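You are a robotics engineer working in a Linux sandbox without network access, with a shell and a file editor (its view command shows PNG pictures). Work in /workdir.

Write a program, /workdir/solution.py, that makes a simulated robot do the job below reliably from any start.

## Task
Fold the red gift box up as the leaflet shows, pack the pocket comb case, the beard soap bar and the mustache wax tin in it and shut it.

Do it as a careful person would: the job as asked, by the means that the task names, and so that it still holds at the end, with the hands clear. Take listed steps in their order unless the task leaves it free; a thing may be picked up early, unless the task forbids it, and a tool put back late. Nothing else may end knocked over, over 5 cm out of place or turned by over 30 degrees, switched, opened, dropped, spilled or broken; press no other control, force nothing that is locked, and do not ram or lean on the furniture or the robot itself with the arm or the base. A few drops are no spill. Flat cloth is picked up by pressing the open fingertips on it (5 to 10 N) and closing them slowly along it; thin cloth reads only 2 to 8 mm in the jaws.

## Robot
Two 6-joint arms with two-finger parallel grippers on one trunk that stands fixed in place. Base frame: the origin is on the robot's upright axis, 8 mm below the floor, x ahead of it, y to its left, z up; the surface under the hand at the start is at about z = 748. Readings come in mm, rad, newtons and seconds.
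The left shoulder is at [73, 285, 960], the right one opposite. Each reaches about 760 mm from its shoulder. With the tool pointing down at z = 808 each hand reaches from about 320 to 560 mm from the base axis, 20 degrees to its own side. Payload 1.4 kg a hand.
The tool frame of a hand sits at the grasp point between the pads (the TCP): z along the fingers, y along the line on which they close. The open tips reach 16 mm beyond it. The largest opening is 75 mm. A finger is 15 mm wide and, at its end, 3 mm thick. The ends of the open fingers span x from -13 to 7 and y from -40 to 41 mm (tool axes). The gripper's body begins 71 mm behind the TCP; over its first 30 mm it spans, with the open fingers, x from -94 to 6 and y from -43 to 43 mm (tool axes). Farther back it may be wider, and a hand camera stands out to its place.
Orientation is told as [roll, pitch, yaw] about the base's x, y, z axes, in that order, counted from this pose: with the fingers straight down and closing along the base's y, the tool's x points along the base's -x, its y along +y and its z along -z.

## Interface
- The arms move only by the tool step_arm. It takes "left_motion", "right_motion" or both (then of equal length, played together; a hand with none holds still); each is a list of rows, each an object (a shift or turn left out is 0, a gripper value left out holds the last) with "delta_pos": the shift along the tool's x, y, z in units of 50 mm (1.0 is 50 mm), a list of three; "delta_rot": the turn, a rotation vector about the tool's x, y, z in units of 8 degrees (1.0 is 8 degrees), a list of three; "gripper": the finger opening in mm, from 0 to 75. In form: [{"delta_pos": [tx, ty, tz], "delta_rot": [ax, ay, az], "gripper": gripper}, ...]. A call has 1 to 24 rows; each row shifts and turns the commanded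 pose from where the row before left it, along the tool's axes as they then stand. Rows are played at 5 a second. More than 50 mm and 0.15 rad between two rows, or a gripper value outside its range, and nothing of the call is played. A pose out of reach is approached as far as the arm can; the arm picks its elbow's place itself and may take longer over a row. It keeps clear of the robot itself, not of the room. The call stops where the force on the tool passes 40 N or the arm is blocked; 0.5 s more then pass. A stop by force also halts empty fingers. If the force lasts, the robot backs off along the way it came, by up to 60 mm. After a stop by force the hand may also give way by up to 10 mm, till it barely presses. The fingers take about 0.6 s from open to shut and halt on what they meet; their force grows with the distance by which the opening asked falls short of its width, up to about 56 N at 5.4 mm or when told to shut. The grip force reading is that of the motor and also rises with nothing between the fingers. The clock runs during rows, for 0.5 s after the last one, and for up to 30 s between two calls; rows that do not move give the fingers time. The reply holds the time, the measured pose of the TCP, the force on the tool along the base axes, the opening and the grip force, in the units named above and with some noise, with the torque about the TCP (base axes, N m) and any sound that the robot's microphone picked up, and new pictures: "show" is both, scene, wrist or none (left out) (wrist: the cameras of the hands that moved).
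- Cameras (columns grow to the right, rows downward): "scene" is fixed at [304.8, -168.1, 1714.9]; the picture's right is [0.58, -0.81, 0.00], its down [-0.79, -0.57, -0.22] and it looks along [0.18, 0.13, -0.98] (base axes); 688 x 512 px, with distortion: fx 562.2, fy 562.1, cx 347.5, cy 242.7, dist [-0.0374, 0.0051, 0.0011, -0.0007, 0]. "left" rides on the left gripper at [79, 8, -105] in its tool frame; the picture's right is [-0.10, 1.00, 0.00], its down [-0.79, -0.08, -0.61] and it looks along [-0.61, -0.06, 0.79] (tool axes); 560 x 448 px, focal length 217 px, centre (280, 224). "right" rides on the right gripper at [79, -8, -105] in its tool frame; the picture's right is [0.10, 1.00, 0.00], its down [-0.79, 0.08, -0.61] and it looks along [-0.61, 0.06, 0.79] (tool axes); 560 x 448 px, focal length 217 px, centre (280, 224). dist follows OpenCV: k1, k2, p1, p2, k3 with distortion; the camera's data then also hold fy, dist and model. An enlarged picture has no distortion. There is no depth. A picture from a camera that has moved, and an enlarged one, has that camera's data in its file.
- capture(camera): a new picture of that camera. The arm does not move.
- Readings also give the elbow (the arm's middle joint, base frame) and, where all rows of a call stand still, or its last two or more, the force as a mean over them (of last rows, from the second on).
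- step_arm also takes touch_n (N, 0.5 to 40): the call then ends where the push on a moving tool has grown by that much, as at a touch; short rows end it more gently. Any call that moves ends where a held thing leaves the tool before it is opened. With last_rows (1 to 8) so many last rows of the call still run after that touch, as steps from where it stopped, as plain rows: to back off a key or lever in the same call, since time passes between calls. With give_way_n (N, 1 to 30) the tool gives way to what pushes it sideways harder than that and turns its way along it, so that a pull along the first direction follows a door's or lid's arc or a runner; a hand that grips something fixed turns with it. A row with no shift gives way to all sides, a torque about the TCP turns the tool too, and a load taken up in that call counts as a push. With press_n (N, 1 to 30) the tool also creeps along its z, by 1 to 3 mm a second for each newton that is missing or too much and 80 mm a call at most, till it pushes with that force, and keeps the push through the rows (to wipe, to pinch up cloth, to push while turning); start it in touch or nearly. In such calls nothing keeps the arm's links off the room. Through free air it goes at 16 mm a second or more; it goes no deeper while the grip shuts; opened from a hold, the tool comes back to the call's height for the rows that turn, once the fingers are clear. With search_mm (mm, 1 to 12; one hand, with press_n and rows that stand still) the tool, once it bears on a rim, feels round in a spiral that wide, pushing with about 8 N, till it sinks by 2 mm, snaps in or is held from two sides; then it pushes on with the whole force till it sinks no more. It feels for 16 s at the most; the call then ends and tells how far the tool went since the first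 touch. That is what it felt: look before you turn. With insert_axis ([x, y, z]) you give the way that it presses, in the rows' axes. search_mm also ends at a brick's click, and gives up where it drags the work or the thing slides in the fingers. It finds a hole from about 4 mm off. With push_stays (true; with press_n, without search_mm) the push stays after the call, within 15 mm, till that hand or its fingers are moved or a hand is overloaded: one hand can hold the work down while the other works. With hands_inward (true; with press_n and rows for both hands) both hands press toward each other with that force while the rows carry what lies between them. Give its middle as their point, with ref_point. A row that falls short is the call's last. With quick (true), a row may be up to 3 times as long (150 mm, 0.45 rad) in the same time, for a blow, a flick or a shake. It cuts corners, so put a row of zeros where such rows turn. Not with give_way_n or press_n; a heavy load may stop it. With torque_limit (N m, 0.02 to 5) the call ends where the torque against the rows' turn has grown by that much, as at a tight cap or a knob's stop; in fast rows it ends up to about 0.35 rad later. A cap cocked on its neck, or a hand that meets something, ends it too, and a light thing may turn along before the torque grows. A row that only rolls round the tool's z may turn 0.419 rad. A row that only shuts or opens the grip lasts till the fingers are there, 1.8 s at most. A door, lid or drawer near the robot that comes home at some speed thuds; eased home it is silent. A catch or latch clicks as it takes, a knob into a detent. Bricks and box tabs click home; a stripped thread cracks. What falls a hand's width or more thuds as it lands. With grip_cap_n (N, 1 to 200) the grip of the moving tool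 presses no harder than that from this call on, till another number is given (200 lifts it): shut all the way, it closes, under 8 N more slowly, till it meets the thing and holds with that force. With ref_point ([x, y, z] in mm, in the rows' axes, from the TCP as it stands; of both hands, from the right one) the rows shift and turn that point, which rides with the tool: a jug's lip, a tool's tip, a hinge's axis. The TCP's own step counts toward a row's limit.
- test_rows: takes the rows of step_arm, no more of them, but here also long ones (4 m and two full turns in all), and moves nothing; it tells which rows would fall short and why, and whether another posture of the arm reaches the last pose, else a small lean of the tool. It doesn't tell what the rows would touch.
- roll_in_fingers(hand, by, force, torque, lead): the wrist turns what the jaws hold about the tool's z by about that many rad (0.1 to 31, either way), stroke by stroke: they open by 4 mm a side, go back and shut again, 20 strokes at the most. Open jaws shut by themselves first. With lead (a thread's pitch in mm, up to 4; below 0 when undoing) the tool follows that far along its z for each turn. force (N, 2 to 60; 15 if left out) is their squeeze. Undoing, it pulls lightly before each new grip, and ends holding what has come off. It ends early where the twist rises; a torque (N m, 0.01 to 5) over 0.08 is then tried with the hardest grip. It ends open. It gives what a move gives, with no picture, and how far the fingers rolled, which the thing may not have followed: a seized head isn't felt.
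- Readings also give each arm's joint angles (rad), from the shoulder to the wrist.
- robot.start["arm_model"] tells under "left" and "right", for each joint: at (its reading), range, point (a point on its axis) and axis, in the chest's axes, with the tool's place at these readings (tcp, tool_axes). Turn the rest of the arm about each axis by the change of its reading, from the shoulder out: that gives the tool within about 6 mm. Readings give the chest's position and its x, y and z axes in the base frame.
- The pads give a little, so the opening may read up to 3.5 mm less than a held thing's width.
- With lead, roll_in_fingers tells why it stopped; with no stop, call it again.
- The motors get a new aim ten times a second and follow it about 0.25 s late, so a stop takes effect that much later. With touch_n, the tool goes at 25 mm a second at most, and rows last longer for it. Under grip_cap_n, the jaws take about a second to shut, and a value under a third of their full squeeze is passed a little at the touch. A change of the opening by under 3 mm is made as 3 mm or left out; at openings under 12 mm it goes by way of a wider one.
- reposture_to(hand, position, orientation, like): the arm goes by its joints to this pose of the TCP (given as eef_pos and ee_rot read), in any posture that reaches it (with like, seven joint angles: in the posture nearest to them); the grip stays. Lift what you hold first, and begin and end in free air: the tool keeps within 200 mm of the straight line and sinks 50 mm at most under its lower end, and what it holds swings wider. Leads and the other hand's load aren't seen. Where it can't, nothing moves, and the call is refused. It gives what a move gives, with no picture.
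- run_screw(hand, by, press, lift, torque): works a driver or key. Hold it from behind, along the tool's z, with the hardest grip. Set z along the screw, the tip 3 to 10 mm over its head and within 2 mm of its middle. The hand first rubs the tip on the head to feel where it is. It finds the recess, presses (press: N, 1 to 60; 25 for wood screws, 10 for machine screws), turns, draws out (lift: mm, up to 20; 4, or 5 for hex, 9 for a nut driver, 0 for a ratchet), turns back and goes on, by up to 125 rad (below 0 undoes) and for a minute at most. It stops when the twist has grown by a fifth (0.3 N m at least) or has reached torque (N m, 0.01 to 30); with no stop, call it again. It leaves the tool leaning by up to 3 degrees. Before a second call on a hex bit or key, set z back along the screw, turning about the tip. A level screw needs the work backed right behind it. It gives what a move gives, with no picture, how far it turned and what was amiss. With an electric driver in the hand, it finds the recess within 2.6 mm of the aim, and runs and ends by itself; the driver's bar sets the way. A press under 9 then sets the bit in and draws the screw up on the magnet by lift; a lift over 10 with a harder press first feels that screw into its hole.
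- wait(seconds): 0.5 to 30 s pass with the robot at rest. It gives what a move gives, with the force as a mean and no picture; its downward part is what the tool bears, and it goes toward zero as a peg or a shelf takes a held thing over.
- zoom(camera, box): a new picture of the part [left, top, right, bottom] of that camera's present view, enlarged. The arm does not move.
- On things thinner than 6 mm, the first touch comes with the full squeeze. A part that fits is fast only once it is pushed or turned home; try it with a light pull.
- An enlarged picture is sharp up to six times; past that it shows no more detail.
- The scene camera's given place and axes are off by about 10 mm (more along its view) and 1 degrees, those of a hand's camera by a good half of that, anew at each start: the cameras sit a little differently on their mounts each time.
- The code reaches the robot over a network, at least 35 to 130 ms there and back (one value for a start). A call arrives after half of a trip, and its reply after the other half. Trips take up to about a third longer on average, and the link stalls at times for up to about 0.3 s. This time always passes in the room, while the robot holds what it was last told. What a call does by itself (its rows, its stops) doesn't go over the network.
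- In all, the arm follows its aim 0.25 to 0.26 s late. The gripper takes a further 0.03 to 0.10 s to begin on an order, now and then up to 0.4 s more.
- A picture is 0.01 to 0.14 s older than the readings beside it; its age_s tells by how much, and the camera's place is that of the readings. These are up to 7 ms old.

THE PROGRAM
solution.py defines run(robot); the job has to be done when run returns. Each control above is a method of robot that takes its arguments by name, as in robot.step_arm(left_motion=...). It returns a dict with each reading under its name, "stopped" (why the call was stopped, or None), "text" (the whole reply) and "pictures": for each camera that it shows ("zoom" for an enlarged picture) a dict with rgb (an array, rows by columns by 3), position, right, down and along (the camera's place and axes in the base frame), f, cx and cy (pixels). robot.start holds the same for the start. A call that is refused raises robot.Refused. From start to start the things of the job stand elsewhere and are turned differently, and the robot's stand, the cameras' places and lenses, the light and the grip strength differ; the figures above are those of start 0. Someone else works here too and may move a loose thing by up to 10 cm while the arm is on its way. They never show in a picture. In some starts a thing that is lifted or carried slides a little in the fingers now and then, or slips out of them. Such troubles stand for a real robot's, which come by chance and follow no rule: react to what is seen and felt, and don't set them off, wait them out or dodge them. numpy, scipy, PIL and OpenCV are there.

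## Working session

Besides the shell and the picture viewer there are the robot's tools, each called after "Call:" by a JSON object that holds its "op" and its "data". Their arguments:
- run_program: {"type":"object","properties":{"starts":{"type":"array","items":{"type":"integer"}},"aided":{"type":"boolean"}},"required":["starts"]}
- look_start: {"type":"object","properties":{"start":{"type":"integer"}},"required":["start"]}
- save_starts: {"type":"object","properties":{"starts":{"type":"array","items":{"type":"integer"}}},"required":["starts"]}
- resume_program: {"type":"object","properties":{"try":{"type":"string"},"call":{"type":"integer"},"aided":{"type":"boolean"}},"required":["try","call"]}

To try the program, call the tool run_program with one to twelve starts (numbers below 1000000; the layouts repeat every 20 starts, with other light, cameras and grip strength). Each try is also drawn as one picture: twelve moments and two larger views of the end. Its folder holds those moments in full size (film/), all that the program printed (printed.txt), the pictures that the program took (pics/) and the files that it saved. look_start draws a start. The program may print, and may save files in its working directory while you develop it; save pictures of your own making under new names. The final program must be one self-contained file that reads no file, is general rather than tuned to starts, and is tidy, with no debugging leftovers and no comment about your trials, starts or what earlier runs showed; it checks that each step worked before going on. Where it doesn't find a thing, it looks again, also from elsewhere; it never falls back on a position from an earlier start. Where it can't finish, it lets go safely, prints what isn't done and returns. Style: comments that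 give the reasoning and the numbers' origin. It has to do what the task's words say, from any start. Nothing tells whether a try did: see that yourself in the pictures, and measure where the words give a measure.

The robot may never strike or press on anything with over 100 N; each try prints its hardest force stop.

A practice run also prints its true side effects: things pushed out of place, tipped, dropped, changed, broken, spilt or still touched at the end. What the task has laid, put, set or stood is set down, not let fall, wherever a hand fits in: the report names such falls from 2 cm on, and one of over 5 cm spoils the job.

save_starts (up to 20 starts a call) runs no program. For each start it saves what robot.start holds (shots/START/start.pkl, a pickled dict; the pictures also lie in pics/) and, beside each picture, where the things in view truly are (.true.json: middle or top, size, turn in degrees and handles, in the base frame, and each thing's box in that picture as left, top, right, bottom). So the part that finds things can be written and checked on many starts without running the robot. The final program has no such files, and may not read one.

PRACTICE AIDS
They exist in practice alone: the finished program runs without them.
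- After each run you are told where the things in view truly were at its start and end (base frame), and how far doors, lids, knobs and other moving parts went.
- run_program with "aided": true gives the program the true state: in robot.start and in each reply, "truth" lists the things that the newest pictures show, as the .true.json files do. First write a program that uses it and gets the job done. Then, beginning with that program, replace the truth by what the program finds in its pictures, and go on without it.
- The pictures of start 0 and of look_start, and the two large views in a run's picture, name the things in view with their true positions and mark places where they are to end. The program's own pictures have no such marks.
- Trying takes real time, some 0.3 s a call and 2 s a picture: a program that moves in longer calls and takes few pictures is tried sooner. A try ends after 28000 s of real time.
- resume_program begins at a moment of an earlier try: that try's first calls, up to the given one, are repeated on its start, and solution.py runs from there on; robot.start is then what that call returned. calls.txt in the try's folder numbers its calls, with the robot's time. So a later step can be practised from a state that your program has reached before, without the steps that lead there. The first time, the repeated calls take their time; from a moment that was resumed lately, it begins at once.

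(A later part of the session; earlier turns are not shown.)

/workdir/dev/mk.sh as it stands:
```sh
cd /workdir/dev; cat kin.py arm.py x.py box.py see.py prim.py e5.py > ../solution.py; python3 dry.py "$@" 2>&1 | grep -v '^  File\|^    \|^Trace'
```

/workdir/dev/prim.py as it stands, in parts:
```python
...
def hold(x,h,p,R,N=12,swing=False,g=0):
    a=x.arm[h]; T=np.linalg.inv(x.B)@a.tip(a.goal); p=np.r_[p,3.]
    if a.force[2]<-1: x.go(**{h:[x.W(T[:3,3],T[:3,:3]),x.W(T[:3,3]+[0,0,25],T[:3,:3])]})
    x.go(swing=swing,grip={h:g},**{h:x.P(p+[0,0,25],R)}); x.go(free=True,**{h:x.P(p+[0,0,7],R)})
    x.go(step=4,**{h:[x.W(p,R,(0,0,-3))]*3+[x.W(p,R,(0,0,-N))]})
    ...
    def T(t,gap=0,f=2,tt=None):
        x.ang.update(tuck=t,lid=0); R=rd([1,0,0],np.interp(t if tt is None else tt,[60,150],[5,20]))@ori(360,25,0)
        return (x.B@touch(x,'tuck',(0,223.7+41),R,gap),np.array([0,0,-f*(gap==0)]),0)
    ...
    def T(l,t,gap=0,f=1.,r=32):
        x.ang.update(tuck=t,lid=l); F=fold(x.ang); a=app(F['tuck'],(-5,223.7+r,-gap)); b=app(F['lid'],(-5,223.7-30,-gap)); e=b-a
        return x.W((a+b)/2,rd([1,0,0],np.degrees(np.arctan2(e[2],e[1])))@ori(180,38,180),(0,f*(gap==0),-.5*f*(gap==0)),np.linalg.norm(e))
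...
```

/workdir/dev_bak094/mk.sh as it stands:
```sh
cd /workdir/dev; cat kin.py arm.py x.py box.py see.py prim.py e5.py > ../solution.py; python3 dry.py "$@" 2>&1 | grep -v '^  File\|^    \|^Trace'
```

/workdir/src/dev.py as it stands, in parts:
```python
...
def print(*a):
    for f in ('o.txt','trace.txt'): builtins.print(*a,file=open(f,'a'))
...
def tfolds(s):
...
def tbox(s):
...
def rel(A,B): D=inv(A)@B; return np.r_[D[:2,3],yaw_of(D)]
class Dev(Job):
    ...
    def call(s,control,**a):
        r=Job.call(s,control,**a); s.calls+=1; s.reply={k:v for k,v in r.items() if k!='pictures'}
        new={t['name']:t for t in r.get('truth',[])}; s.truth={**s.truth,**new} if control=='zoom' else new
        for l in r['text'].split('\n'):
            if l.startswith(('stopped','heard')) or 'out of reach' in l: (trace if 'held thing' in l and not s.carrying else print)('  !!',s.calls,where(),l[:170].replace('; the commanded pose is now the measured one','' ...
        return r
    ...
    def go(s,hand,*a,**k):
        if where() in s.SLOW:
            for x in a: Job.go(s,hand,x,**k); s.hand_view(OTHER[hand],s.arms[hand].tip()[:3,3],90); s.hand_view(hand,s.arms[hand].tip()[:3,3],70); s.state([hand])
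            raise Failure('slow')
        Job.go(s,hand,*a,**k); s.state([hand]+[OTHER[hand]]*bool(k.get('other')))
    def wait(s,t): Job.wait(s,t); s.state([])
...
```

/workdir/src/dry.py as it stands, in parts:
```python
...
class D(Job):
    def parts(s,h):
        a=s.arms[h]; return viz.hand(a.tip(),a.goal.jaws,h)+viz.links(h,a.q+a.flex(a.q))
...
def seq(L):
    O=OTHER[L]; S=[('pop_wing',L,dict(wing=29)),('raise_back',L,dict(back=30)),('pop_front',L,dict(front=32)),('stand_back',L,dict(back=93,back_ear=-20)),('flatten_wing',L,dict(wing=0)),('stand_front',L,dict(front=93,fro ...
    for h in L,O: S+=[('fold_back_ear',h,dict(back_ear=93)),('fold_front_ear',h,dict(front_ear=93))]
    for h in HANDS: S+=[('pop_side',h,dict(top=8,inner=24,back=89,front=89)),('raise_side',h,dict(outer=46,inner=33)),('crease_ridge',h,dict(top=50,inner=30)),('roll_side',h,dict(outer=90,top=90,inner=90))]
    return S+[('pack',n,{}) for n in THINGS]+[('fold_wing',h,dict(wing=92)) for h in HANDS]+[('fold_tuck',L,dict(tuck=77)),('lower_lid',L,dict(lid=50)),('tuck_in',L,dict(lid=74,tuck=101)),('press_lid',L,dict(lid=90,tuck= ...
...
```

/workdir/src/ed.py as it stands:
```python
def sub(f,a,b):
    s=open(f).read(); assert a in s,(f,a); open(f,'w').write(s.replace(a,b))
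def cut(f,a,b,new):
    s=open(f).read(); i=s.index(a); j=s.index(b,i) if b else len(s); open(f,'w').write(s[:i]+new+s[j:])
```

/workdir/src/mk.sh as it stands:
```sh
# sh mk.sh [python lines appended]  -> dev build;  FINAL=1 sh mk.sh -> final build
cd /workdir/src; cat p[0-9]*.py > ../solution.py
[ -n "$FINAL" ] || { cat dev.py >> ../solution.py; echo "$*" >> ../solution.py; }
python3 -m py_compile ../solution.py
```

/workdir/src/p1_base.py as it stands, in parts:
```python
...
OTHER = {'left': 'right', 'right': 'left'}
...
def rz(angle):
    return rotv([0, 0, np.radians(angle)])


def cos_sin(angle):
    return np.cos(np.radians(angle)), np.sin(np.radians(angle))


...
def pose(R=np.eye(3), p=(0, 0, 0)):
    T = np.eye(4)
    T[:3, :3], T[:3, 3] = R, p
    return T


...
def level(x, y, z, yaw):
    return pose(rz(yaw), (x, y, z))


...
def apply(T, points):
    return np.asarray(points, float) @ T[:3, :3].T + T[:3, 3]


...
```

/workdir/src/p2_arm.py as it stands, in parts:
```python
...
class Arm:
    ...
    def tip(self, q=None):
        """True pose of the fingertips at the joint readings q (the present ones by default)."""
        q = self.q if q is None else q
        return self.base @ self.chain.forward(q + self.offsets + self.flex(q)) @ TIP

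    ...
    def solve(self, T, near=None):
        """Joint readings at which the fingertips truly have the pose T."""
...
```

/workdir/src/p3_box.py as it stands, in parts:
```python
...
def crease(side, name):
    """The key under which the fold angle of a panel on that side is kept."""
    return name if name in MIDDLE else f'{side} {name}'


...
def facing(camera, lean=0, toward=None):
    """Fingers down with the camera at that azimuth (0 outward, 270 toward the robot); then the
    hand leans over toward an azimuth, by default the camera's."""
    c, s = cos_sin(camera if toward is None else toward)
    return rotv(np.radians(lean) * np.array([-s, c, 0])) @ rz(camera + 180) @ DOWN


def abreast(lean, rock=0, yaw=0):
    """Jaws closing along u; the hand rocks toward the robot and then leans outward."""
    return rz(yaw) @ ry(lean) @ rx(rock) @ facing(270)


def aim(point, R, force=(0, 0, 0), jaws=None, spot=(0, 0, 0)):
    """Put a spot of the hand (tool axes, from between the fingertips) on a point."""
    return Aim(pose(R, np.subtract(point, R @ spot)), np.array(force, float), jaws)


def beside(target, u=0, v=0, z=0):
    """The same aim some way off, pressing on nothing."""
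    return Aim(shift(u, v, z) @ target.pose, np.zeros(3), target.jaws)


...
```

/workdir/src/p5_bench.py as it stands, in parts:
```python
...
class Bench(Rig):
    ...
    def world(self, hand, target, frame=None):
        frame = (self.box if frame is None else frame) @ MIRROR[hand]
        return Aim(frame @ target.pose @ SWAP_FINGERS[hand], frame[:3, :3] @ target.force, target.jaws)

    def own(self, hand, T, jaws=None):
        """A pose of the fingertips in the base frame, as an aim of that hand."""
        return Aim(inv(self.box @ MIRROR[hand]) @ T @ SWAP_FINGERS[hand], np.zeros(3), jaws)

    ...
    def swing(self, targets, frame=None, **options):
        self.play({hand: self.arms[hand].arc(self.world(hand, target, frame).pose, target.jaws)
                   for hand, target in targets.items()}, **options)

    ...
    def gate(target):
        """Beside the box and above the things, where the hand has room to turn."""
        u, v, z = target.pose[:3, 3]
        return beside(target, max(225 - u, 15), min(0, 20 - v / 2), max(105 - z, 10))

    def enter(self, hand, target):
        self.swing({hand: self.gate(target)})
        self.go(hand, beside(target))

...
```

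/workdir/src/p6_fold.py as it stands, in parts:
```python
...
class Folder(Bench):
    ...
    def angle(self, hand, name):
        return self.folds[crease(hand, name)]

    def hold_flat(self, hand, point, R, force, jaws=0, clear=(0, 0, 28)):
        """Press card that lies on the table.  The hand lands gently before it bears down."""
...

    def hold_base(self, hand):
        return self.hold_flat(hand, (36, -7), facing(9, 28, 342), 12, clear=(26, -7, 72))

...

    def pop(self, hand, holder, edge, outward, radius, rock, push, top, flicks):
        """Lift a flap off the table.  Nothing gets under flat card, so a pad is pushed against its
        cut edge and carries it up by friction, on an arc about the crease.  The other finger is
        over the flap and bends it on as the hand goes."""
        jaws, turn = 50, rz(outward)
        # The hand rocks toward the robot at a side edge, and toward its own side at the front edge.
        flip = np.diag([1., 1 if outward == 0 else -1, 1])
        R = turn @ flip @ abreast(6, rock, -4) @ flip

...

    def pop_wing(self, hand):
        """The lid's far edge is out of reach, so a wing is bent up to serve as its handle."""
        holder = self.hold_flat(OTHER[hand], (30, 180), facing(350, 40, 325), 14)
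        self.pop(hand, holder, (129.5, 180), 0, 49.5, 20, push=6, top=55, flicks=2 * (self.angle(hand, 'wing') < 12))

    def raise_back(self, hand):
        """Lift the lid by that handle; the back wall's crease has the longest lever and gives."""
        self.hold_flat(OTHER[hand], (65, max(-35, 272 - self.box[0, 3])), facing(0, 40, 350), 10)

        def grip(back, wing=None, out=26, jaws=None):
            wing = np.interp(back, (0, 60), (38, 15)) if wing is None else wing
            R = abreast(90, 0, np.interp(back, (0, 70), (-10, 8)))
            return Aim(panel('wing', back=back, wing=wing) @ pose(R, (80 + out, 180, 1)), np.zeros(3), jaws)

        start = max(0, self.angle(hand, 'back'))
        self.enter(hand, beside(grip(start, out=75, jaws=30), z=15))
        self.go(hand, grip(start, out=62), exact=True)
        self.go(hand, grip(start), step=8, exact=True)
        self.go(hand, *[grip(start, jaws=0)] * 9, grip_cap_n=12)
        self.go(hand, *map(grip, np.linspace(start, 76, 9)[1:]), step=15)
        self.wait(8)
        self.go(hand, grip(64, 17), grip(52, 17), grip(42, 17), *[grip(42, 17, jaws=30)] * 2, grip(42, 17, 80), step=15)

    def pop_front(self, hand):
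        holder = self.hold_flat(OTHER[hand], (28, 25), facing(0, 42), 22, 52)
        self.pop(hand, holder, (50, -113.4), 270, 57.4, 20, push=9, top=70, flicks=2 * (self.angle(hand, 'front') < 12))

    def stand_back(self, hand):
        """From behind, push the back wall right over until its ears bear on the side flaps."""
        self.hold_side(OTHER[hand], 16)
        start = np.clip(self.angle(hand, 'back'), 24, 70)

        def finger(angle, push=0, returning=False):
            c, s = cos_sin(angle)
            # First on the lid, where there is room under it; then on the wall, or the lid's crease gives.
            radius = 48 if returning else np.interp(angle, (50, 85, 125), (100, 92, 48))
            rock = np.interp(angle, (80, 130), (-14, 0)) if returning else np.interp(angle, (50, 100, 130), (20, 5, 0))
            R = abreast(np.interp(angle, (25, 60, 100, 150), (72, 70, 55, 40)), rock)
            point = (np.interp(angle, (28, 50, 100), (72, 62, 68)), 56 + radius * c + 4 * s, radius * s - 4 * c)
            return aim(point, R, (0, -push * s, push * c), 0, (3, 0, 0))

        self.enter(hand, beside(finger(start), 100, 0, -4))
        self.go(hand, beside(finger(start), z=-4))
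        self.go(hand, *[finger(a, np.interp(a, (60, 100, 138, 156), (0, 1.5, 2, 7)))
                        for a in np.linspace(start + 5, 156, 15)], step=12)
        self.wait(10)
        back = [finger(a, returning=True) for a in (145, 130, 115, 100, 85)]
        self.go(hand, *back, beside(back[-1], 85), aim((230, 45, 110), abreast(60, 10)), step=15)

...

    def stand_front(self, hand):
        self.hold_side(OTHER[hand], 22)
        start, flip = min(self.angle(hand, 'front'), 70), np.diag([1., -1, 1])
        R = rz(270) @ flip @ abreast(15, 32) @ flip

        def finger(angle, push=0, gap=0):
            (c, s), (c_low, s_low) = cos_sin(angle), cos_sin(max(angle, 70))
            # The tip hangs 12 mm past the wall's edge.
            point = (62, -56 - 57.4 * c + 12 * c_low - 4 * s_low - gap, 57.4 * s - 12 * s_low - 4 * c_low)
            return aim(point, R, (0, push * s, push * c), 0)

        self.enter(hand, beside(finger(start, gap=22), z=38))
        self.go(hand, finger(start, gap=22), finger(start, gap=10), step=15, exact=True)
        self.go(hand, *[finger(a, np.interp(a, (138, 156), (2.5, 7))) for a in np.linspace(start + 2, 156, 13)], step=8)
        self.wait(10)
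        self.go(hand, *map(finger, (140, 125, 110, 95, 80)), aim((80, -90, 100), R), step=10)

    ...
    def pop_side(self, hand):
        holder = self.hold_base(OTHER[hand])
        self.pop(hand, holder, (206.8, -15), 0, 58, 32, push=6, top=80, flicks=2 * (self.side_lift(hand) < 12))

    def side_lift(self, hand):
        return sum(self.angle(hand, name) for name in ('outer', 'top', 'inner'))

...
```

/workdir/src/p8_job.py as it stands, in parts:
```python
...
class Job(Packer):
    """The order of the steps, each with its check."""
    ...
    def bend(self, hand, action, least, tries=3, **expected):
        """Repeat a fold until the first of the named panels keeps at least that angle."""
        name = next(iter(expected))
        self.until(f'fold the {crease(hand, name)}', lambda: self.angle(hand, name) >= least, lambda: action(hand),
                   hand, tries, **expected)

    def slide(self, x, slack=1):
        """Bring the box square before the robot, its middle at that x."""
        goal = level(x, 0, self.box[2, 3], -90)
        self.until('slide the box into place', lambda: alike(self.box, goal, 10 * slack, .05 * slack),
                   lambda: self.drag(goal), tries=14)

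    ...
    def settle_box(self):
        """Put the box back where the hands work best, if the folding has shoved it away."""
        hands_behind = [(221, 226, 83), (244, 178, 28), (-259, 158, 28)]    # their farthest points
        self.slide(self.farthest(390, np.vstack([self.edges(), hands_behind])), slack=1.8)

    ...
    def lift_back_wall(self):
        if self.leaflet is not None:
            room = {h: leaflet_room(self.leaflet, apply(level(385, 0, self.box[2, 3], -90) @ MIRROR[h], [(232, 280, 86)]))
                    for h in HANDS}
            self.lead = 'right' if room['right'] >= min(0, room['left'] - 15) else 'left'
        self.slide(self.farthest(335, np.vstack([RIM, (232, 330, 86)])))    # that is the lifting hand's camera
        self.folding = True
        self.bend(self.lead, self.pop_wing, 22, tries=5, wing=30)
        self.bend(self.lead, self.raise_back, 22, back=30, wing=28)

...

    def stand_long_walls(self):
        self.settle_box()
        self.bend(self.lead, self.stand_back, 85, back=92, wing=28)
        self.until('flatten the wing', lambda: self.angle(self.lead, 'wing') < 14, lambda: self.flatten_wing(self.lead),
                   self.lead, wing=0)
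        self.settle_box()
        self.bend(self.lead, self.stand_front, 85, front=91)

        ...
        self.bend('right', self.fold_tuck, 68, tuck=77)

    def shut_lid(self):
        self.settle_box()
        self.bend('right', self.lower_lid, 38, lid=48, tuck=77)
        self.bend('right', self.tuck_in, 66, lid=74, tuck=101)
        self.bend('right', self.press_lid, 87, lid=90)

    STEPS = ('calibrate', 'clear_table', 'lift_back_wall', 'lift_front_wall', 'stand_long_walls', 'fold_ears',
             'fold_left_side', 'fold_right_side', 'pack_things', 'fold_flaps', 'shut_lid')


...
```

```bash
cd /workdir/src && cat > x.py <<'E'
def lift_front_wall(s):
    Job.slide(s,385); hand='right'
    holder = s.hold_flat('left', (28, 25), facing(0, 42), 22, 52)
    jaws,turn,flip,edge,radius=50,rz(270),np.diag([1.,-1,1]),(50,-113.4),57.4
    def f():
        s.call('zoom',camera='scene',box=[0,0,688,512]); return '%.1f'%tfolds(s).get('front',-9)
    first=True
    for lean,rock,yaw,push,down in [(6,20,-4,9,4),(0,20,-4,9,4),(-6,20,-4,9,4),(12,20,-4,9,4),(6,20,4,9,4),(6,20,-12,9,4),(6,32,-4,9,4),(6,8,-4,9,4),(6,0,0,9,4),(0,0,0,9,4),(12,0,0,9,4),(6,20,-4,5,4),(6,20,-4,12,4),(6,20,-4,9,10),(6,42,-4,9,4),(14,42,-4,9,4),(20,20,-4,9,4),(6,20,12,9,4)]:
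        R = turn @ flip @ abreast(lean, rock, yaw) @ flip
        def pad(out, up, push=0, down=0):
            return aim((*edge, 0) + turn @ (out, 0, up), R, turn @ (-push, 0, -down), jaws, flip @ (6, -jaws / 2, 0))
        def brace(push): return holder._replace(force=holder.force + turn @ (.7 * push, 0, 0) * (-1, 1, 1))
        try:
            if first: s.enter(hand, pad(8, 40)); first=False
            s.go(hand, pad(6,20),pad(4, 6), step=15, exact=True)
            s.go(hand, pad(3, 0, 0, 1), pad(3, 0, 0, 2.5), *[pad(3, 0, 0, down)] * 2, *[pad(0, 0, 4+.6*down, down)] * 2,
                    pad(0, 0, push, down), other=[holder] * 7 + [brace(4)] * 3 + [brace(push)], step=2)
            P=lambda: apply(s.own(hand,s.arms[hand].tip()).pose,flip @ (6, -jaws / 2, 0))
            o=[P(),f()]
            for a in 1,3,5,8:
                c,n=cos_sin(a); s.go(hand,pad(radius*(c-1),radius*n,push*c,.7*push*n),step=40); o+=['|%.0f %.0f'%tuple(P()[1:]),f()]
                if P()[1]>-100: break
            print(lean,rock,yaw,push,down,*o)
            s.go(hand, pad(0,10), pad(10,12),other=[holder])
        except Trouble as t: print(lean,rock,yaw,t)
Dev.lift_front_wall=lift_front_wall
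RESUME=('098_start2','lift_back_wall'); UNTIL='lift_front_wall'
E
sh mk.sh "$(cat x.py)"
```

```text
(no output)
```

Call:
{"op": "resume_program", "data": {"try": "098_start2", "call": 161, "aided": true}}

```text
start 2: the program ran to its end; ended at 464 s after 227 calls; force stops 1, the hardest at 45 N; side effects: gift box is still touched; picture: runs/101_start2/film.png
truly, at the start (base frame, mm): red gift box middle [294.0, -11.0, 740.0], turned -96.0 degrees; pocket comb case middle [451.0, -274.0, 747.0], turned 103.0 degrees; red gift box inside top [298.0, -12.0, 741.0], turned -96.0 degrees; beard soap bar middle [376.0, -442.0, 749.0], turned -41.0 degrees; mustache wax tin middle [416.0, 338.0, 748.0], turned 178.0 degrees; red gift box front wall middle [210.0, -2.0, 740.0], turned to 0.0 degrees (shut 90.0, open 0.0); red gift box left outer wall middle [306.0, 106.0, 740.0], turned to -0.0 degrees (shut 90.0, open 0.0); red gift box left front ear middle [223.0, 107.0, 740.0], turned to -0.0 degrees (shut 90.0, open 0.0); red gift box left wall top middle [310.0, 137.0, 740.0], turned to 0.0 degrees (shut 90.0, open 0.0); red gift box right wall top middle [279.0, -159.0, 740.0], turned to 0.0 degrees (shut 90.0, open 0.0); red gift box right inner wall middle [276.0, -190.0, 740.0], turned to 0.0 degrees (shut 90.0, open 0.0); red gift box back wall middle [379.0, -20.0, 740.0], turned to -0.0 degrees (shut 90.0, open 0.0); red gift box right outer wall middle [282.0, -128.0, 740.0], turned to -0.0 degrees (shut 90.0, open 0.0); red gift box left back ear middle [389.0, 90.0, 740.0], turned to 0.0 degrees (shut 90.0, open 0.0); red gift box left inner wall middle [313.0, 167.0, 740.0], turned to 0.0 degrees (shut 90.0, open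 0.0); red gift box right back ear middle [366.0, -130.0, 740.0], turned to 0.0 degrees (shut 90.0, open 0.0)
truly, at the end (base frame, mm): red gift box middle [396.0, -3.0, 740.0], turned -84.0 degrees; pocket comb case middle [446.0, -361.0, 747.0], turned 164.0 degrees; red gift box inside top [400.0, -3.0, 741.0], turned -84.0 degrees; beard soap bar middle [376.0, -442.0, 749.0], turned -41.0 degrees; mustache wax tin middle [416.0, 338.0, 748.0], turned 178.0 degrees; red gift box front wall middle [311.0, -12.0, 741.0], turned to 0.7 degrees (shut 90.0, open 0.0); red gift box back wall middle [476.0, 5.0, 755.0], turned to 30.6 degrees (shut 90.0, open 0.0); red gift box right front ear middle [324.0, -121.0, 741.0], turned to 0.0 degrees (shut 90.0, open 0.0); red gift box left outer wall middle [384.0, 114.0, 740.0], turned to 0.1 degrees (shut 90.0, open 0.0); red gift box left back ear middle [464.0, 115.0, 754.0], turned to 0.0 degrees (shut 90.0, open 0.0); red gift box left wall top middle [380.0, 145.0, 740.0], turned to -0.0 degrees (shut 90.0, open 0.0); red gift box left front ear middle [301.0, 98.0, 741.0], turned to 1.0 degrees (shut 90.0, open 0.0); red gift box right outer wall middle [408.0, -120.0, 740.0], turned to 0.1 degrees (shut 90.0, open 0.0); red gift box left inner wall middle [377.0, 176.0, 741.0], turned to 0.1 degrees (shut 90.0, open 0.0); red gift box lid middle [548.0, 13.0, 798.0], turned to -0.1 degrees (shut 90.0, open 0.0); red gift box left lid wing middle [539.0, 114.0, 799.0], turned to 0.1 degrees (shut 90.0, open 0.0)
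truly, parts that move: red gift box front wall turns from 90 (shut) to 0 (open) degrees: 0 at the start, 0 to 8.8 on the way, 0.7 at the end; red gift box left outer wall turns from 90 (shut) to 0 (open) degrees: -0 at the start, -0 to 0.6 on the way, 0.1 at the end; red gift box left front ear turns from 90 (shut) to 0 (open) degrees: -0 at the start, -0 to 1.3 on the way, 1 at the end; red gift box left wall top turns from 90 (shut) to 0 (open) degrees: 0 at the start, -0.1 to 0 on the way, -0 at the end; red gift box right wall top turns from 90 (shut) to 0 (open) degrees: 0 at the start, -0.1 to 0 on the way, -0.1 at the end; red gift box right inner wall turns from 90 (shut) to 0 (open) degrees: 0 at the start, 0 to 0.1 on the way, 0.1 at the end; red gift box back wall turns from 90 (shut) to 0 (open) degrees: -0 at the start, -0 to 32.2 on the way, 30.6 at the end; red gift box right outer wall turns from 90 (shut) to 0 (open) degrees: -0 at the start, -0 to 0.1 on the way, 0.1 at the end
```

```bash
cd /workdir/runs && cat 101_start2/o.txt | cut -c1-150
```

```text
184 drag mv[ 1 -5  0]
6 20 -4 9 4 [  54.7 -107.5    0.3] -0.0 |-107 1 0.0 |-107 2 1.1 |-106 5 3.5 |-106 7 5.8
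0 20 -4 9 4 [ 50.  -84.    1.9] -0.0 |-83 3 -0.0
-6 20 -4 9 4 [ 52.7 -89.8   2.2] -0.0 |-89 3 -0.0
12 20 -4 9 4 [  54.6 -106.7    0.9] 0.1 |-105 2 0.3 |-106 2 0.7 |-105 5 3.2 |-105 7 5.2
6 20 4 9 4 [  55.2 -105.4    0.7] 0.5 |-104 2 0.5 |-79 10 -0.0
6 20 -12 9 4 [  53.3 -104.9    0.5] -0.0 |-104 1 0.3 |-103 2 0.9 |-103 5 4.2 |-104 8 6.3
6 32 -4 9 4 [  57.  -103.7    0.3] 0.0 |-103 1 0.0 |-102 1 0.2 |-103 3 1.5 |-103 5 4.0
6 8 -4 9 4 [  49.6 -104.2    0.7] 0.1 |-104 2 0.9 |-103 4 2.6 |-103 6 5.4 |-103 9 8.8
  !! 309 lift_front_wall:15 left hand out of reach, approached as far as the arm can: row 12 (row 12: the arm would meet the other arm; short by 8.0 m
  !! 309 lift_front_wall:15 right hand out of reach, approached as far as the arm can: row 12 (row 12: the arm would meet the other arm; short by 9.0 
6 0 0 a pose was out of reach
  !! 310 lift_front_wall:14 right hand out of reach, approached as far as the arm can: row 3 (row 3: the arm would meet the other arm; short by 20.0 m
0 0 0 a pose was out of reach
  !! 315 lift_front_wall:15 stopped in row 9 (left hand): the force on the tool passed its limit at 45 N (the readings are from after the stop)
12 0 0 stopped in row 9 (left hand): the force on the tool passed its limit at 45 N (the readings are from after the stop); the commanded pose is now 
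6 20 -4 5 4 [  51.8 -109.1    0.1] 0.7 |-108 1 0.8 |-107 1 0.8 |-107 2 2.0 |-107 4 4.0
6 20 -4 12 4 [  55.5 -103.9    0.2] -0.0 |-103 1 0.0 |-68 13 -0.0
6 20 -4 9 10 [  53.8 -116.1   -0.6] -0.0 |-72 9 0.0
6 42 -4 9 4 [ 56.1 -97.2   0.3] -0.0 |-96 1 0.0
14 42 -4 9 4 [  53.3 -115.7    0.1] 0.9 |-51 28 0.9
20 20 -4 9 4 [ 47.8 -78.2  11.3] 0.9 |-65 21 0.9
6 20 12 9 4 [ 49.5 -73.5   4.9] 0.7 |-72 6 0.7
-- lift_front_wall 388
real 302 s
```

```bash
cd /workdir/src && cat > x.py <<'E'
def trial(s,hand,holder,edge,outward,radius,rock0,V):
    jaws,turn,flip=50,rz(outward),np.diag([1.,1 if outward==0 else -1,1]); first=True
    def f():
        s.call('zoom',camera='scene',box=[0,0,688,512]); A=tfolds(s); return '%.1f'%(A.get('front',-9) if outward else A.get(hand+' wing',-9))
    for lean,rock,yaw,push,down,angles in V:
        R = turn @ flip @ abreast(lean, rock0+rock, yaw) @ flip
        def pad(out, up, push=0, down=0):
            return aim((*edge, 0) + turn @ (out, 0, up), R, turn @ (-push, 0, -down), jaws, flip @ (6, -jaws / 2, 0))
        def brace(push): return holder._replace(force=holder.force + turn @ (.7 * push, 0, 0) * (-1, 1, 1))
        try:
            if first: s.enter(hand, pad(8, 40)); first=False
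            s.go(hand, pad(6,20),pad(4, 6), step=15, exact=True)
            s.go(hand, pad(3, 0, 0, 1), pad(3, 0, 0, 2), *[pad(3, 0, 0, down)] * 2, *[pad(0, 0, 3+.6*down, down)] * 2,
                    pad(0, 0, push, down), other=[holder] * 7 + [brace(3)] * 3 + [brace(push)], step=2)
            P=lambda: turn.T@(apply(s.own(hand,s.arms[hand].tip()).pose,flip @ (6, -jaws / 2, 0))-(*edge,0))
            o=[P(),f()]
            for A in angles:
                s.go(hand,*[pad(radius*(c-1),radius*n,push*c,.7*push*n) for c,n in map(cos_sin,A)],step=40); o+=['|%.0f %.0f'%tuple(P()[::2]),f()]
            if P()[0]>-12:
                s.wait(3); o+=['|%.0f %.0f'%tuple(P()[::2]),f()]
            print(lean,rock,yaw,push,down,len(angles[0]),*o,rel(s.box,tbox(s)))
            s.go(hand, pad(0,10), pad(10,12),other=[holder])
        except Trouble as t: print(lean,rock,yaw,t)
S=[(0,1,2,3,4,6,8,10,12,14)]; M=[(2,5,9,14)]; F=[(14,)]
def lift_front_wall(s):
    Job.slide(s,385)
    holder = s.hold_flat('left', (28, 25), facing(0, 42), 20, 52)
    trial(s,'right',holder,(50,-113.4),270,57.4,20,[(6,0,-6,p,3,A) for p in (3,4.5,6) for A in (S,M,F)]+[(l,r,y,4.5,3,M) for l,r,y in((12,0,-6),(2,0,-6),(6,-8,-6),(6,0,-15),(-3,0,-6),(6,0,2),(18,0,-6))]+[(6,0,-6,7.5,3,A) for A in (S,M,F)])
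Dev.lift_front_wall=lift_front_wall
RESUME=('098_start2','lift_back_wall'); UNTIL='lift_front_wall'
E
sh mk.sh "$(cat x.py)"
```

```text
(no output)
```

Call:
{"op": "resume_program", "data": {"try": "098_start2", "call": 161, "aided": true}}

```text
start 2: the program ran to its end; ended at 457 s after 198 calls; force stops 0; side effects: gift box is still touched; picture: runs/102_start2/film.png
truly, at the start (base frame, mm): red gift box middle [294.0, -11.0, 740.0], turned -96.0 degrees; pocket comb case middle [451.0, -274.0, 747.0], turned 103.0 degrees; red gift box inside top [298.0, -12.0, 741.0], turned -96.0 degrees; beard soap bar middle [376.0, -442.0, 749.0], turned -41.0 degrees; mustache wax tin middle [416.0, 338.0, 748.0], turned 178.0 degrees; red gift box front wall middle [210.0, -2.0, 740.0], turned to 0.0 degrees (shut 90.0, open 0.0); red gift box left outer wall middle [306.0, 106.0, 740.0], turned to -0.0 degrees (shut 90.0, open 0.0); red gift box left front ear middle [223.0, 107.0, 740.0], turned to -0.0 degrees (shut 90.0, open 0.0); red gift box left wall top middle [310.0, 137.0, 740.0], turned to 0.0 degrees (shut 90.0, open 0.0); red gift box right wall top middle [279.0, -159.0, 740.0], turned to 0.0 degrees (shut 90.0, open 0.0); red gift box right inner wall middle [276.0, -190.0, 740.0], turned to 0.0 degrees (shut 90.0, open 0.0); red gift box back wall middle [379.0, -20.0, 740.0], turned to -0.0 degrees (shut 90.0, open 0.0); red gift box right outer wall middle [282.0, -128.0, 740.0], turned to -0.0 degrees (shut 90.0, open 0.0); red gift box left back ear middle [389.0, 90.0, 740.0], turned to 0.0 degrees (shut 90.0, open 0.0); red gift box left inner wall middle [313.0, 167.0, 740.0], turned to 0.0 degrees (shut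 90.0, open 0.0); red gift box right back ear middle [366.0, -130.0, 740.0], turned to 0.0 degrees (shut 90.0, open 0.0)
truly, at the end (base frame, mm): red gift box middle [396.0, 0.0, 740.0], turned -87.0 degrees; pocket comb case middle [446.0, -361.0, 747.0], turned 164.0 degrees; red gift box inside top [400.0, 0.0, 741.0], turned -87.0 degrees; beard soap bar middle [376.0, -442.0, 749.0], turned -41.0 degrees; red gift box front wall middle [311.0, -5.0, 741.0], turned to 0.3 degrees (shut 90.0, open 0.0); red gift box back wall middle [477.0, 3.0, 755.0], turned to 30.9 degrees (shut 90.0, open 0.0); red gift box right front ear middle [318.0, -115.0, 741.0], turned to 0.0 degrees (shut 90.0, open 0.0); red gift box left outer wall middle [390.0, 117.0, 740.0], turned to 0.0 degrees (shut 90.0, open 0.0); red gift box left back ear middle [470.0, 114.0, 755.0], turned to 0.0 degrees (shut 90.0, open 0.0); red gift box left wall top middle [389.0, 148.0, 740.0], turned to -0.0 degrees (shut 90.0, open 0.0); red gift box left front ear middle [307.0, 106.0, 741.0], turned to 1.1 degrees (shut 90.0, open 0.0); red gift box right outer wall middle [402.0, -118.0, 740.0], turned to 0.0 degrees (shut 90.0, open 0.0); red gift box left inner wall middle [387.0, 179.0, 740.0], turned to 0.0 degrees (shut 90.0, open 0.0); red gift box lid middle [549.0, 7.0, 799.0], turned to 0.1 degrees (shut 90.0, open 0.0); red gift box left lid wing middle [545.0, 109.0, 799.0], turned to 0.1 degrees (shut 90.0, open 0.0); red gift box right wall top middle [403.0, -149.0, 740.0], turned to -0.1 degrees (shut 90.0, open 0.0)
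truly, parts that move: red gift box front wall turns from 90 (shut) to 0 (open) degrees: 0 at the start, 0 to 11 on the way, 0.3 at the end; red gift box left outer wall turns from 90 (shut) to 0 (open) degrees: -0 at the start, -0 to 0.6 on the way, 0 at the end; red gift box left front ear turns from 90 (shut) to 0 (open) degrees: -0 at the start, -0 to 1.3 on the way, 1.1 at the end; red gift box left wall top turns from 90 (shut) to 0 (open) degrees: 0 at the start, -0.1 to 0 on the way, -0 at the end; red gift box right wall top turns from 90 (shut) to 0 (open) degrees: 0 at the start, -0.1 to 0 on the way, -0.1 at the end; red gift box right inner wall turns from 90 (shut) to 0 (open) degrees: 0 at the start, 0 to 0.1 on the way, 0.1 at the end; red gift box back wall turns from 90 (shut) to 0 (open) degrees: -0 at the start, -0 to 32.2 on the way, 30.9 at the end; red gift box right outer wall turns from 90 (shut) to 0 (open) degrees: -0 at the start, -0 to -0 on the way, 0 at the end
```

```bash
cd /workdir/runs && cat 102_start2/o.txt | cut -c1-150
```

```text
186 drag mv[ 1 -4  0]
6 0 -6 3 3 10 [-2.7  3.7  0.2] 0.0 |-19 18 1.2 [-0.1  1.7  0.2]
6 0 -6 3 3 4 [-3.4  1.8  0.2] 0.3 |-16 19 0.2 [-0.1  1.9  0.5]
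6 0 -6 3 3 1 [-4.   0.6  0. ] -0.0 |-14 16 1.0 [0.1 2.7 0.8]
6 0 -6 4.5 3 10 [-5.9  3.   0.4] 0.7 |-7 11 11.0 |-7 11 10.9 [0.1 2.9 1. ]
6 0 -6 4.5 3 4 [-6.3  3.7  0.3] 0.0 |-24 20 0.8 [0.1 3.9 1. ]
6 0 -6 4.5 3 1 [-6.4  4.   0.2] 0.2 |-19 16 0.8 [0.1 3.9 1. ]
6 0 -6 6 3 10 [-8.3  1.3  0.4] 0.0 |-36 21 0.3 [0.1 4.5 1.6]
6 0 -6 6 3 4 [-8.6  3.2  0.3] 0.0 |-33 22 0.6 [0.1 4.9 1.8]
6 0 -6 6 3 1 [-9.1  4.3  0.7] 0.7 |-28 19 0.3 [0.3 4.9 1.8]
12 0 -6 4.5 3 4 [-8.   2.7  1. ] -0.0 |-25 21 -0.0 [0.3 4.9 1.8]
2 0 -6 4.5 3 4 [-8.7  1.4 -0. ] 0.0 |-28 20 0.8 [0.3 5.1 2. ]
6 -8 -6 4.5 3 4 [-9.3  2.8  0.4] 0.0 |-24 19 0.8 [0.5 5.9 2.3]
6 0 -15 4.5 3 4 [-20.2  -1.    2.5] -0.0 |-29 20 -0.0 [0.5 5.9 2.3]
-3 0 -6 4.5 3 4 [-18.6  -3.3   1.7] -0.0 |-24 15 -0.0 [0.5 5.9 2.3]
6 0 2 4.5 3 4 [-19.9  -3.7   2.6] -0.0 |-29 20 -0.0 [0.5 5.9 2.3]
18 0 -6 4.5 3 4 [-9.1  5.   2. ] -0.0 |-24 24 -0.0 [0.5 5.9 2.3]
6 0 -6 7.5 3 10 [-11.3   2.5   0.7] 0.1 |-47 26 0.2 [0.5 6.1 2.2]
6 0 -6 7.5 3 4 [-11.7   1.9   0.6] 0.1 |-44 27 0.4 [0.5 6.9 2.5]
6 0 -6 7.5 3 1 [-12.1   1.4   0.5] 0.0 |-33 20 0.3 [0.5 6.9 2.5]
-- lift_front_wall 359
real 259 s
```

```bash
cd /workdir/src && python3 - <<'E'
from ed import *
sub('x.py',"        R = turn @ flip","        if not first: s.box=tbox(s)\n        R = turn @ flip")
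sub('x.py',"o+=['|%.0f %.0f'%tuple(P()[::2]),f()]\n            if P()[0]>-12:\n                s.wait(3); o+=['|%.0f %.0f'%tuple(P()[::2]),f()]","o+=['|%.0f %.1f'%tuple(P()[::2]),f()]\n                if P()[0]<o[0][0]-8: break")
sub('x.py',",*o,rel(s.box,tbox(s)))",",*o)")
cut('x.py',"    trial(s,'right',holder,(50","Dev.lift","""    W=[(a,) for a in (1,3,6,9,12,15)]; A=[(2,5),(9,),(12,),(15,)]; B=[(1,),(3,),(6,10,15)]; C=[(0,0,0,0,.5,1,1.5,2,2.5,3,3.5,4,4.5,5,6,7,8,9,10,11,12,13,14,15)]
    trial(s,'right',holder,(50,-113.4),270,57.4,20,[(6,0,-6,p,3,X) for p in (4.5,6.5,9) for X in (W,A,B,C)]+[(l,r,y,6.5,3,W) for l,r,y in ((12,0,-6),(6,-10,-6),(12,-10,-6),(6,0,-15))])
""")
sub('x.py',"20, 52","22, 52")
E
sh mk.sh "$(cat x.py)"
```

```text
(no output)
```

Call:
{"op": "resume_program", "data": {"try": "098_start2", "call": 161, "aided": true}}

```text
start 2: the program ran to its end; ended at 455 s after 226 calls; force stops 0; side effects: gift box is still touched; picture: runs/103_start2/film.png
truly, at the start (base frame, mm): red gift box middle [294.0, -11.0, 740.0], turned -96.0 degrees; pocket comb case middle [451.0, -274.0, 747.0], turned 103.0 degrees; red gift box inside top [298.0, -12.0, 741.0], turned -96.0 degrees; beard soap bar middle [376.0, -442.0, 749.0], turned -41.0 degrees; mustache wax tin middle [416.0, 338.0, 748.0], turned 178.0 degrees; red gift box front wall middle [210.0, -2.0, 740.0], turned to 0.0 degrees (shut 90.0, open 0.0); red gift box left outer wall middle [306.0, 106.0, 740.0], turned to -0.0 degrees (shut 90.0, open 0.0); red gift box left front ear middle [223.0, 107.0, 740.0], turned to -0.0 degrees (shut 90.0, open 0.0); red gift box left wall top middle [310.0, 137.0, 740.0], turned to 0.0 degrees (shut 90.0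, open 0.0); red gift box right wall top middle [279.0, -159.0, 740.0], turned to 0.0 degrees (shut 90.0, open 0.0); red gift box right inner wall middle [276.0, -190.0, 740.0], turned to 0.0 degrees (shut 90.0, open 0.0); red gift box back wall middle [379.0, -20.0, 740.0], turned to -0.0 degrees (shut 90.0, open 0.0); red gift box right outer wall middle [282.0, -128.0, 740.0], turned to -0.0 degrees (shut 90.0, open 0.0); red gift box left back ear middle [389.0, 90.0, 740.0], turned to 0.0 degrees (shut 90.0, open 0.0); red gift box left inner wall middle [313.0, 167.0, 740.0], turned to 0.0 degrees (shut 90.0, open 0.0); red gift box right back ear middle [366.0, -130.0, 740.0], turned to 0.0 degrees (shut 90.0, open 0.0)
truly, at the end (base frame, mm): red gift box middle [402.0, -1.0, 740.0], turned -82.0 degrees; pocket comb case middle [446.0, -361.0, 747.0], turned 164.0 degrees; red gift box inside top [406.0, 0.0, 741.0], turned -82.0 degrees; beard soap bar middle [376.0, -442.0, 749.0], turned -41.0 degrees; red gift box front wall middle [318.0, -12.0, 740.0], turned to 0.1 degrees (shut 90.0, open 0.0); red gift box right front ear middle [335.0, -122.0, 740.0], turned to 0.0 degrees (shut 90.0, open 0.0); red gift box back wall middle [482.0, 11.0, 755.0], turned to 30.6 degrees (shut 90.0, open 0.0); red gift box left outer wall middle [386.0, 116.0, 740.0], turned to 0.0 degrees (shut 90.0, open 0.0); red gift box left back ear middle [465.0, 120.0, 754.0], turned to 0.0 degrees (shut 90.0, open 0.0); red gift box left wall top middle [381.0, 147.0, 740.0], turned to -0.0 degrees (shut 90.0, open 0.0); red gift box right outer wall middle [418.0, -117.0, 740.0], turned to 0.1 degrees (shut 90.0, open 0.0); red gift box left front ear middle [304.0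, 97.0, 741.0], turned to 1.1 degrees (shut 90.0, open 0.0); red gift box left inner wall middle [377.0, 177.0, 740.0], turned to 0.1 degrees (shut 90.0, open 0.0); red gift box right wall top middle [423.0, -148.0, 740.0], turned to -0.1 degrees (shut 90.0, open 0.0); red gift box lid middle [554.0, 21.0, 798.0], turned to 0.0 degrees (shut 90.0, open 0.0); red gift box left lid wing middle [541.0, 121.0, 799.0], turned to 0.1 degrees (shut 90.0, open 0.0)
truly, parts that move: red gift box front wall turns from 90 (shut) to 0 (open) degrees: 0 at the start, 0 to 12.5 on the way, 0.1 at the end; red gift box left outer wall turns from 90 (shut) to 0 (open) degrees: -0 at the start, -0 to 0.6 on the way, 0 at the end; red gift box left front ear turns from 90 (shut) to 0 (open) degrees: -0 at the start, -0 to 1.3 on the way, 1.1 at the end; red gift box left wall top turns from 90 (shut) to 0 (open) degrees: 0 at the start, -0.1 to 0 on the way, -0 at the end; red gift box right wall top turns from 90 (shut) to 0 (open) degrees: 0 at the start, -0.1 to 0 on the way, -0.1 at the end; red gift box right inner wall turns from 90 (shut) to 0 (open) degrees: 0 at the start, 0 to 0 on the way, 0 at the end; red gift box back wall turns from 90 (shut) to 0 (open) degrees: -0 at the start, -0 to 32.2 on the way, 30.6 at the end; red gift box right outer wall turns from 90 (shut) to 0 (open) degrees: -0 at the start, -0 to 0.1 on the way, 0.1 at the end
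```

```bash
cd /workdir/runs && cat 103_start2/o.txt | cut -c1-170
```

```text
182 drag mv[ 1 -5  0]
6 0 -6 4.5 3 1 [-3.4  1.4  0.4] -0.0 |-4 1.1 0.2 |-5 3.2 2.4 |-23 14.7 0.7
6 0 -6 4.5 3 2 [-2.7  2.5  0. ] 0.4 |-4 3.6 3.4 |-4 8.3 8.0 |-5 10.7 10.3 |-5 12.7 12.5
6 0 -6 4.5 3 1 [-2.5  2.5  0.1] 0.0 |-3 0.6 0.0 |-3 1.6 1.0 |-28 22.3 0.6
6 0 -6 4.5 3 24 [-3.   4.8 -0. ] 0.1 |-28 21.3 0.7
6 0 -6 6.5 3 1 [-4.   3.5  0.3] 0.1 |-5 0.9 0.2 |-5 1.7 0.9 |-5 5.5 4.5 |-25 13.8 0.3
6 0 -6 6.5 3 2 [-3.8  4.6  0.2] 0.2 |-4 3.1 2.4 |-5 7.8 7.3 |-5 9.8 9.3 |-25 18.2 0.0
6 0 -6 6.5 3 1 [-3.6  3.7  0.7] -0.0 |-5 1.4 0.4 |-4 1.9 0.8 |-39 26.9 -0.0
6 0 -6 6.5 3 24 [-3.1  6.   0.5] 0.1 |-41 25.0 0.2
6 0 -6 9 3 1 [-5.9  6.3  0.6] -0.0 |-7 1.0 0.0 |-7 2.2 0.9 |-7 5.5 4.4 |-7 8.6 7.1 |-8 10.7 9.3 |-51 29.0 0.0
6 0 -6 9 3 2 [-5.   4.8  0.7] 0.1 |-43 17.6 -0.0
6 0 -6 9 3 1 [-6.4  5.1  0.4] 0.0 |-7 1.1 0.0 |-7 2.9 1.5 |-51 28.0 -0.0
6 0 -6 9 3 24 [-5.   5.2  0.5] 0.1 |-58 31.6 0.1
12 0 -6 6.5 3 1 [-3.7  4.2  0.9] 0.2 |-5 1.7 0.5 |-5 2.1 0.6 |-5 5.1 3.7 |-27 17.4 0.4
6 -10 -6 6.5 3 1 [-3.7  2.2  0.4] 0.1 |-6 1.8 0.0 |-36 11.1 -0.0
12 -10 -6 6.5 3 1 [-32.8 -10.8   7.8] -0.0 |-40 11.0 -0.0 |-44 17.4 -0.0
6 0 -15 6.5 3 1 [-3.7  2.   0.4] 0.0 |-5 1.0 0.2 |-5 1.4 0.3 |-5 3.7 3.0 |-5 6.8 5.8 |-41 21.8 0.1
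-- lift_front_wall 387
real 313 s
```

```bash
cd /workdir/src && python3 - <<'E'
from ed import *
f='p6_fold.py'
cut(f,"    def pop(self","    def pop_wing",'''    def pop(self, hand, holder, edge, radius, rock, strokes):
        """Lift a flap off the table.  Nothing gets under flat card, so a pad is pushed against its
        cut edge and carries it up by friction, on an arc about the crease.  The very tip soon loses
        the edge, but leaves it a few millimetres up, where the next stroke has a lasting hold.
        Each stroke is (push, angles on the arc, seconds held)."""
        def pad(out, up, push=0, down=0):
            return aim((edge[0] + out, edge[1], up), abreast(6, rock, -4), (-push, 0, -down), 50, (6, -25, 0))

        def brace(push):    # the holder leans against the push, so that its soft joints stay put
            return holder._replace(force=holder.force - (.7 * push, 0, 0))

        self.enter(hand, pad(8, 40))
        for push, angles, seconds in strokes:
            self.go(hand, pad(4, 6), step=15, exact=True)
            # Land 3 mm outside the edge and slide in; the table's friction takes 2.4 N of the push.
            self.go(hand, pad(3, 0, 0, 1), pad(3, 0, 0, 2.5), *[pad(3, 0, 0, 4)] * 2, *[pad(0, 0, 6.4, 4)] * 2,
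                    pad(0, 0, push, 4), other=[holder] * 7 + [brace(4)] * 3 + [brace(push)], step=2)
            arc = [cos_sin(angle) for angle in angles]
            self.go(hand, *[pad(radius * (c - 1), radius * s, push * c, .8 * push * s) for c, s in arc], step=11)
            self.wait(seconds)
            c, s = arc[-1]
            self.go(hand, pad(radius * (c - 1), .8 * radius * s), pad(10, .7 * radius * s), pad(10, 25), other=[holder])
        self.go(hand, beside(pad(12, 60), 15))

''')
cut(f,"        self.pop(hand, holder, (129.5","\n    def raise_back","""        strokes = [(6, (10, 20, 40), 3), (4, (20, 40, 55), 7)]
        self.pop(hand, holder, (129.5, 180), 49.5, 20, strokes[int(self.angle(hand, 'wing') > 12):])
""")
cut(f,"        holder = self.hold_base(OTHER[hand])\n        self.pop","\n    def side_lift","""        strokes = [(6, (10, 20, 40), 3), (4, (20, 40, 60, 80), 7)]
        self.pop(hand, self.hold_base(OTHER[hand]), (206.8, -15), 58, 32, strokes[int(self.side_lift(hand) > 12):])
""")
cut(f,"    def pop_front","    def stand_back","")
sub(f,"    def stand_front(self",'''    def raise_front(self, hand):
        """The front wall is too stiff to be lifted by friction.  A touch on the upright lid rocks the
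        whole blank back instead, and when it comes down again, the wall's edge lies on a finger."""
        rocker, back = OTHER[hand], self.angle(hand, 'back') + self.angle(hand, 'lid') * .7

        def touch(tilt, u=20):
            c, s = cos_sin(back - tilt)
            return aim((u, 48 + 200 * c, 200 * s), facing(0, 24), jaws=0)

        def under(angle, push=0):       # the edge lies on the pad 16 mm from its tip
            (c, s), flip = cos_sin(angle), np.diag([1., -1, 1])
            R = rz(270) @ flip @ abreast(np.interp(angle, (20, 70), (28, 15)), 32) @ flip
            return aim((62, -56 - 57.4 * c, 57.4 * s), R, (0, push, push * c / 2), 50, (2, -25, -16))

        self.swing({rocker: touch(-8, 170), hand: self.gate(under(20))})
        self.go(rocker, touch(-8), other=[beside(under(20), 0, -12, 50)])
        self.go(rocker, touch(12), step=6)
        self.go(hand, beside(under(20), 0, -12, 15), under(20), step=8, exact=True)
        self.go(rocker, touch(-8), step=6)
        self.go(rocker, beside(touch(-8, 170), v=-30))
        self.hold_base(rocker, 18)
        self.go(hand, *[under(angle, 2.5) for angle in range(20, 81, 10)], step=6)
        self.wait(7)
        self.go(hand, under(65), under(50), under(40), beside(under(40), 0, -12, 10), beside(under(40), 10, -12, 45), step=10)

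    def stand_front(self''')
sub(f,"""    def hold_base(self, hand):
        return self.hold_flat(hand, (36, -7), facing(9, 28, 342), 12, clear""","""    def hold_base(self, hand, force=12):
        return self.hold_flat(hand, (36, -7), facing(9, 28, 342), force, clear""")
f='p8_job.py'
cut(f,"    def lift_front_wall","    def stand_long_walls","")
sub(f,"    def stand_long_walls","    def stand_back_wall")
sub(f,"""        self.settle_box()
        self.bend(self.lead, self.stand_front,""","""
    def stand_front_wall(self):
        self.settle_box()
        self.bend(self.lead, self.raise_front, 22, front=40)
        self.bend(self.lead, self.stand_front,""")
sub(f,"'lift_front_wall', 'stand_long_walls'","'stand_back_wall', 'stand_front_wall'")
sub(f,"self.pop_wing, 22, tries=5","self.pop_wing, 22, tries=10")
for g in 'dev.py','sim.py': sub(g,'pop_front','raise_front')
sub('dry.py',"('pop_front',L,dict(front=32)),","")
sub('dry.py',"('stand_front',L","('raise_front',L,dict(front=40)),('stand_front',L")
E
export OMP_NUM_THREADS=1; python3 dry.py "[(2,385),(4,370),(4,390),(4,410),(4,390,0,'left'),(5,390)]"; sh mk.sh "RESUME=('098_start7','lift_back_wall'); UNTIL='stand_front_wall'"
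```

```text
2 stand_back r x385 ahead184[193 204  37] wide261 body113  
4 raise_front r x370 ahead-3[-41  -2   0] wide97 body-42 joint(3, 'raise_front:15', (3)) body(-42, 'raise_front:17', 'r') card(4, 'hold_flat:5<hold_base:1<raise_front:20', '12:tuck', 'l', 5, 7) 
4 raise_front r x390 ahead-3[-41  -2   0] wide97 body-22 body(-22, 'raise_front:17', 'r') card(3, 'hold_flat:5<hold_base:1<raise_front:20', '12:tuck', 'l', 5, 7) 
4 raise_front r x410 ahead-3[-41  -2   0] wide97 body-2 joint(2, 'raise_front:16', (4)) body(-2, 'raise_front:17', 'r') card(2, 'hold_flat:5<hold_base:1<raise_front:20', '12:tuck', 'l', 5, 7) 
4 raise_front l x390 ahead-3[41 -2  0] wide97 body-22 body(-22, 'raise_front:17', 'l') card(3, 'hold_flat:5<hold_base:1<raise_front:20', '12:tuck', 'r', 5, 7) 
5 stand_front r x390 ahead38[-183   37   -1] wide204 body32  
```

```bash
cd /workdir/src && export OMP_NUM_THREADS=1; cat > t.py <<'E'
from dry import *
np.set_printoptions(suppress=True,precision=0,linewidth=200)
s=D(R); s.box=level(390,0,740,-90); flip=np.diag([1.,-1,1])
for lean,rock,yaw in (28,32,0),(22,32,0),(18,32,0),(22,32,10),(22,32,-10),(22,25,0),(22,40,0),(28,32,15):
    Rr=rz(270) @ flip @ abreast(lean, rock,yaw) @ flip; c,n=cos_sin(20)
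    t=aim((62, -56 - 57.4 * c, 57.4 * n), Rr, (0,0,0), 50, (2, -25, -16)); a=s.arms['right']; a.q=a.solve(s.world('right',t).pose); a.goal=a.goal._replace(jaws=50)
    print(lean,rock,yaw,t.pose[:3,3],100*Rr[:,1],100*Rr[:,2],np.degrees(np.abs(a.q[:,None]-a.chain.limits).min(1)),[round(np.hypot(np.maximum(P[:,0]-130,0),np.maximum(P[:,2]-830,0)).min()-42) for P in s.parts('right')])
E
python3 t.py
```

```text
28 32 0 [  52. -126.   -3.] [  0. -88. -47.] [-53.  40. -75.] [116.  92.  16.  41.  85.  76.] [41, 14, -7, -14, 95, 79, 66, 63, -10, 5, 39, 51, -5, 45, 47, 72, 73]
22 32 0 [  52. -128.   -1.] [  0. -93. -37.] [-53.  32. -79.] [119.  96.  19.  51.  85.  77.] [41, 17, -2, -7, 98, 86, 76, 74, 3, 21, 49, 56, 12, 57, 64, 82, 75]
18 32 0 [  52. -130.    0.] [  0. -95. -31.] [-53.  26. -81.] [121.  98.  21.  57.  81.  77.] [42, 20, 3, 0, 100, 90, 83, 82, 11, 28, 57, 60, 24, 66, 74, 90, 76]
22 32 10 [  49. -126.   -1.] [-16. -91. -37.] [-47.  40. -79.] [115.  95.  21.  52.  82.  88.] [46, 24, 8, 3, 102, 91, 85, 82, 9, 17, 43, 35, 7, 58, 57, 81, 75]
22 32 -10 [  55. -130.   -1.] [ 16. -91. -37.] [-58.  22. -79.] [123.  97.  18.  52.  76.  66.] [38, 14, -8, -12, 94, 81, 69, 68, -2, 23, 58, 79, 20, 59, 70, 85, 75]
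22 25 0 [  53. -128.   -2.] [  0. -93. -37.] [-42.  34. -84.] [116.  96.  24.  62.  85.  79.] [42, 19, 1, -4, 99, 87, 78, 75, 3, 22, 49, 50, 14, 66, 63, 89, 75]
22 40 0 [  50. -129.    0.] [  0. -93. -37.] [-64.  29. -71.] [123.  93.  14.  37.  77.  74.] [40, 16, -4, -8, 97, 84, 75, 74, 3, 19, 51, 63, 8, 45, 54, 73, 73]
28 32 15 [  48. -123.   -3.] [-23. -85. -47.] [-41.  52. -75.] [110.  92.  21.  48.  72.  92.] [49, 25, 9, 2, 101, 88, 80, 74, 1, 0, 30, 19, -9, 47, 38, 72, 72]
```

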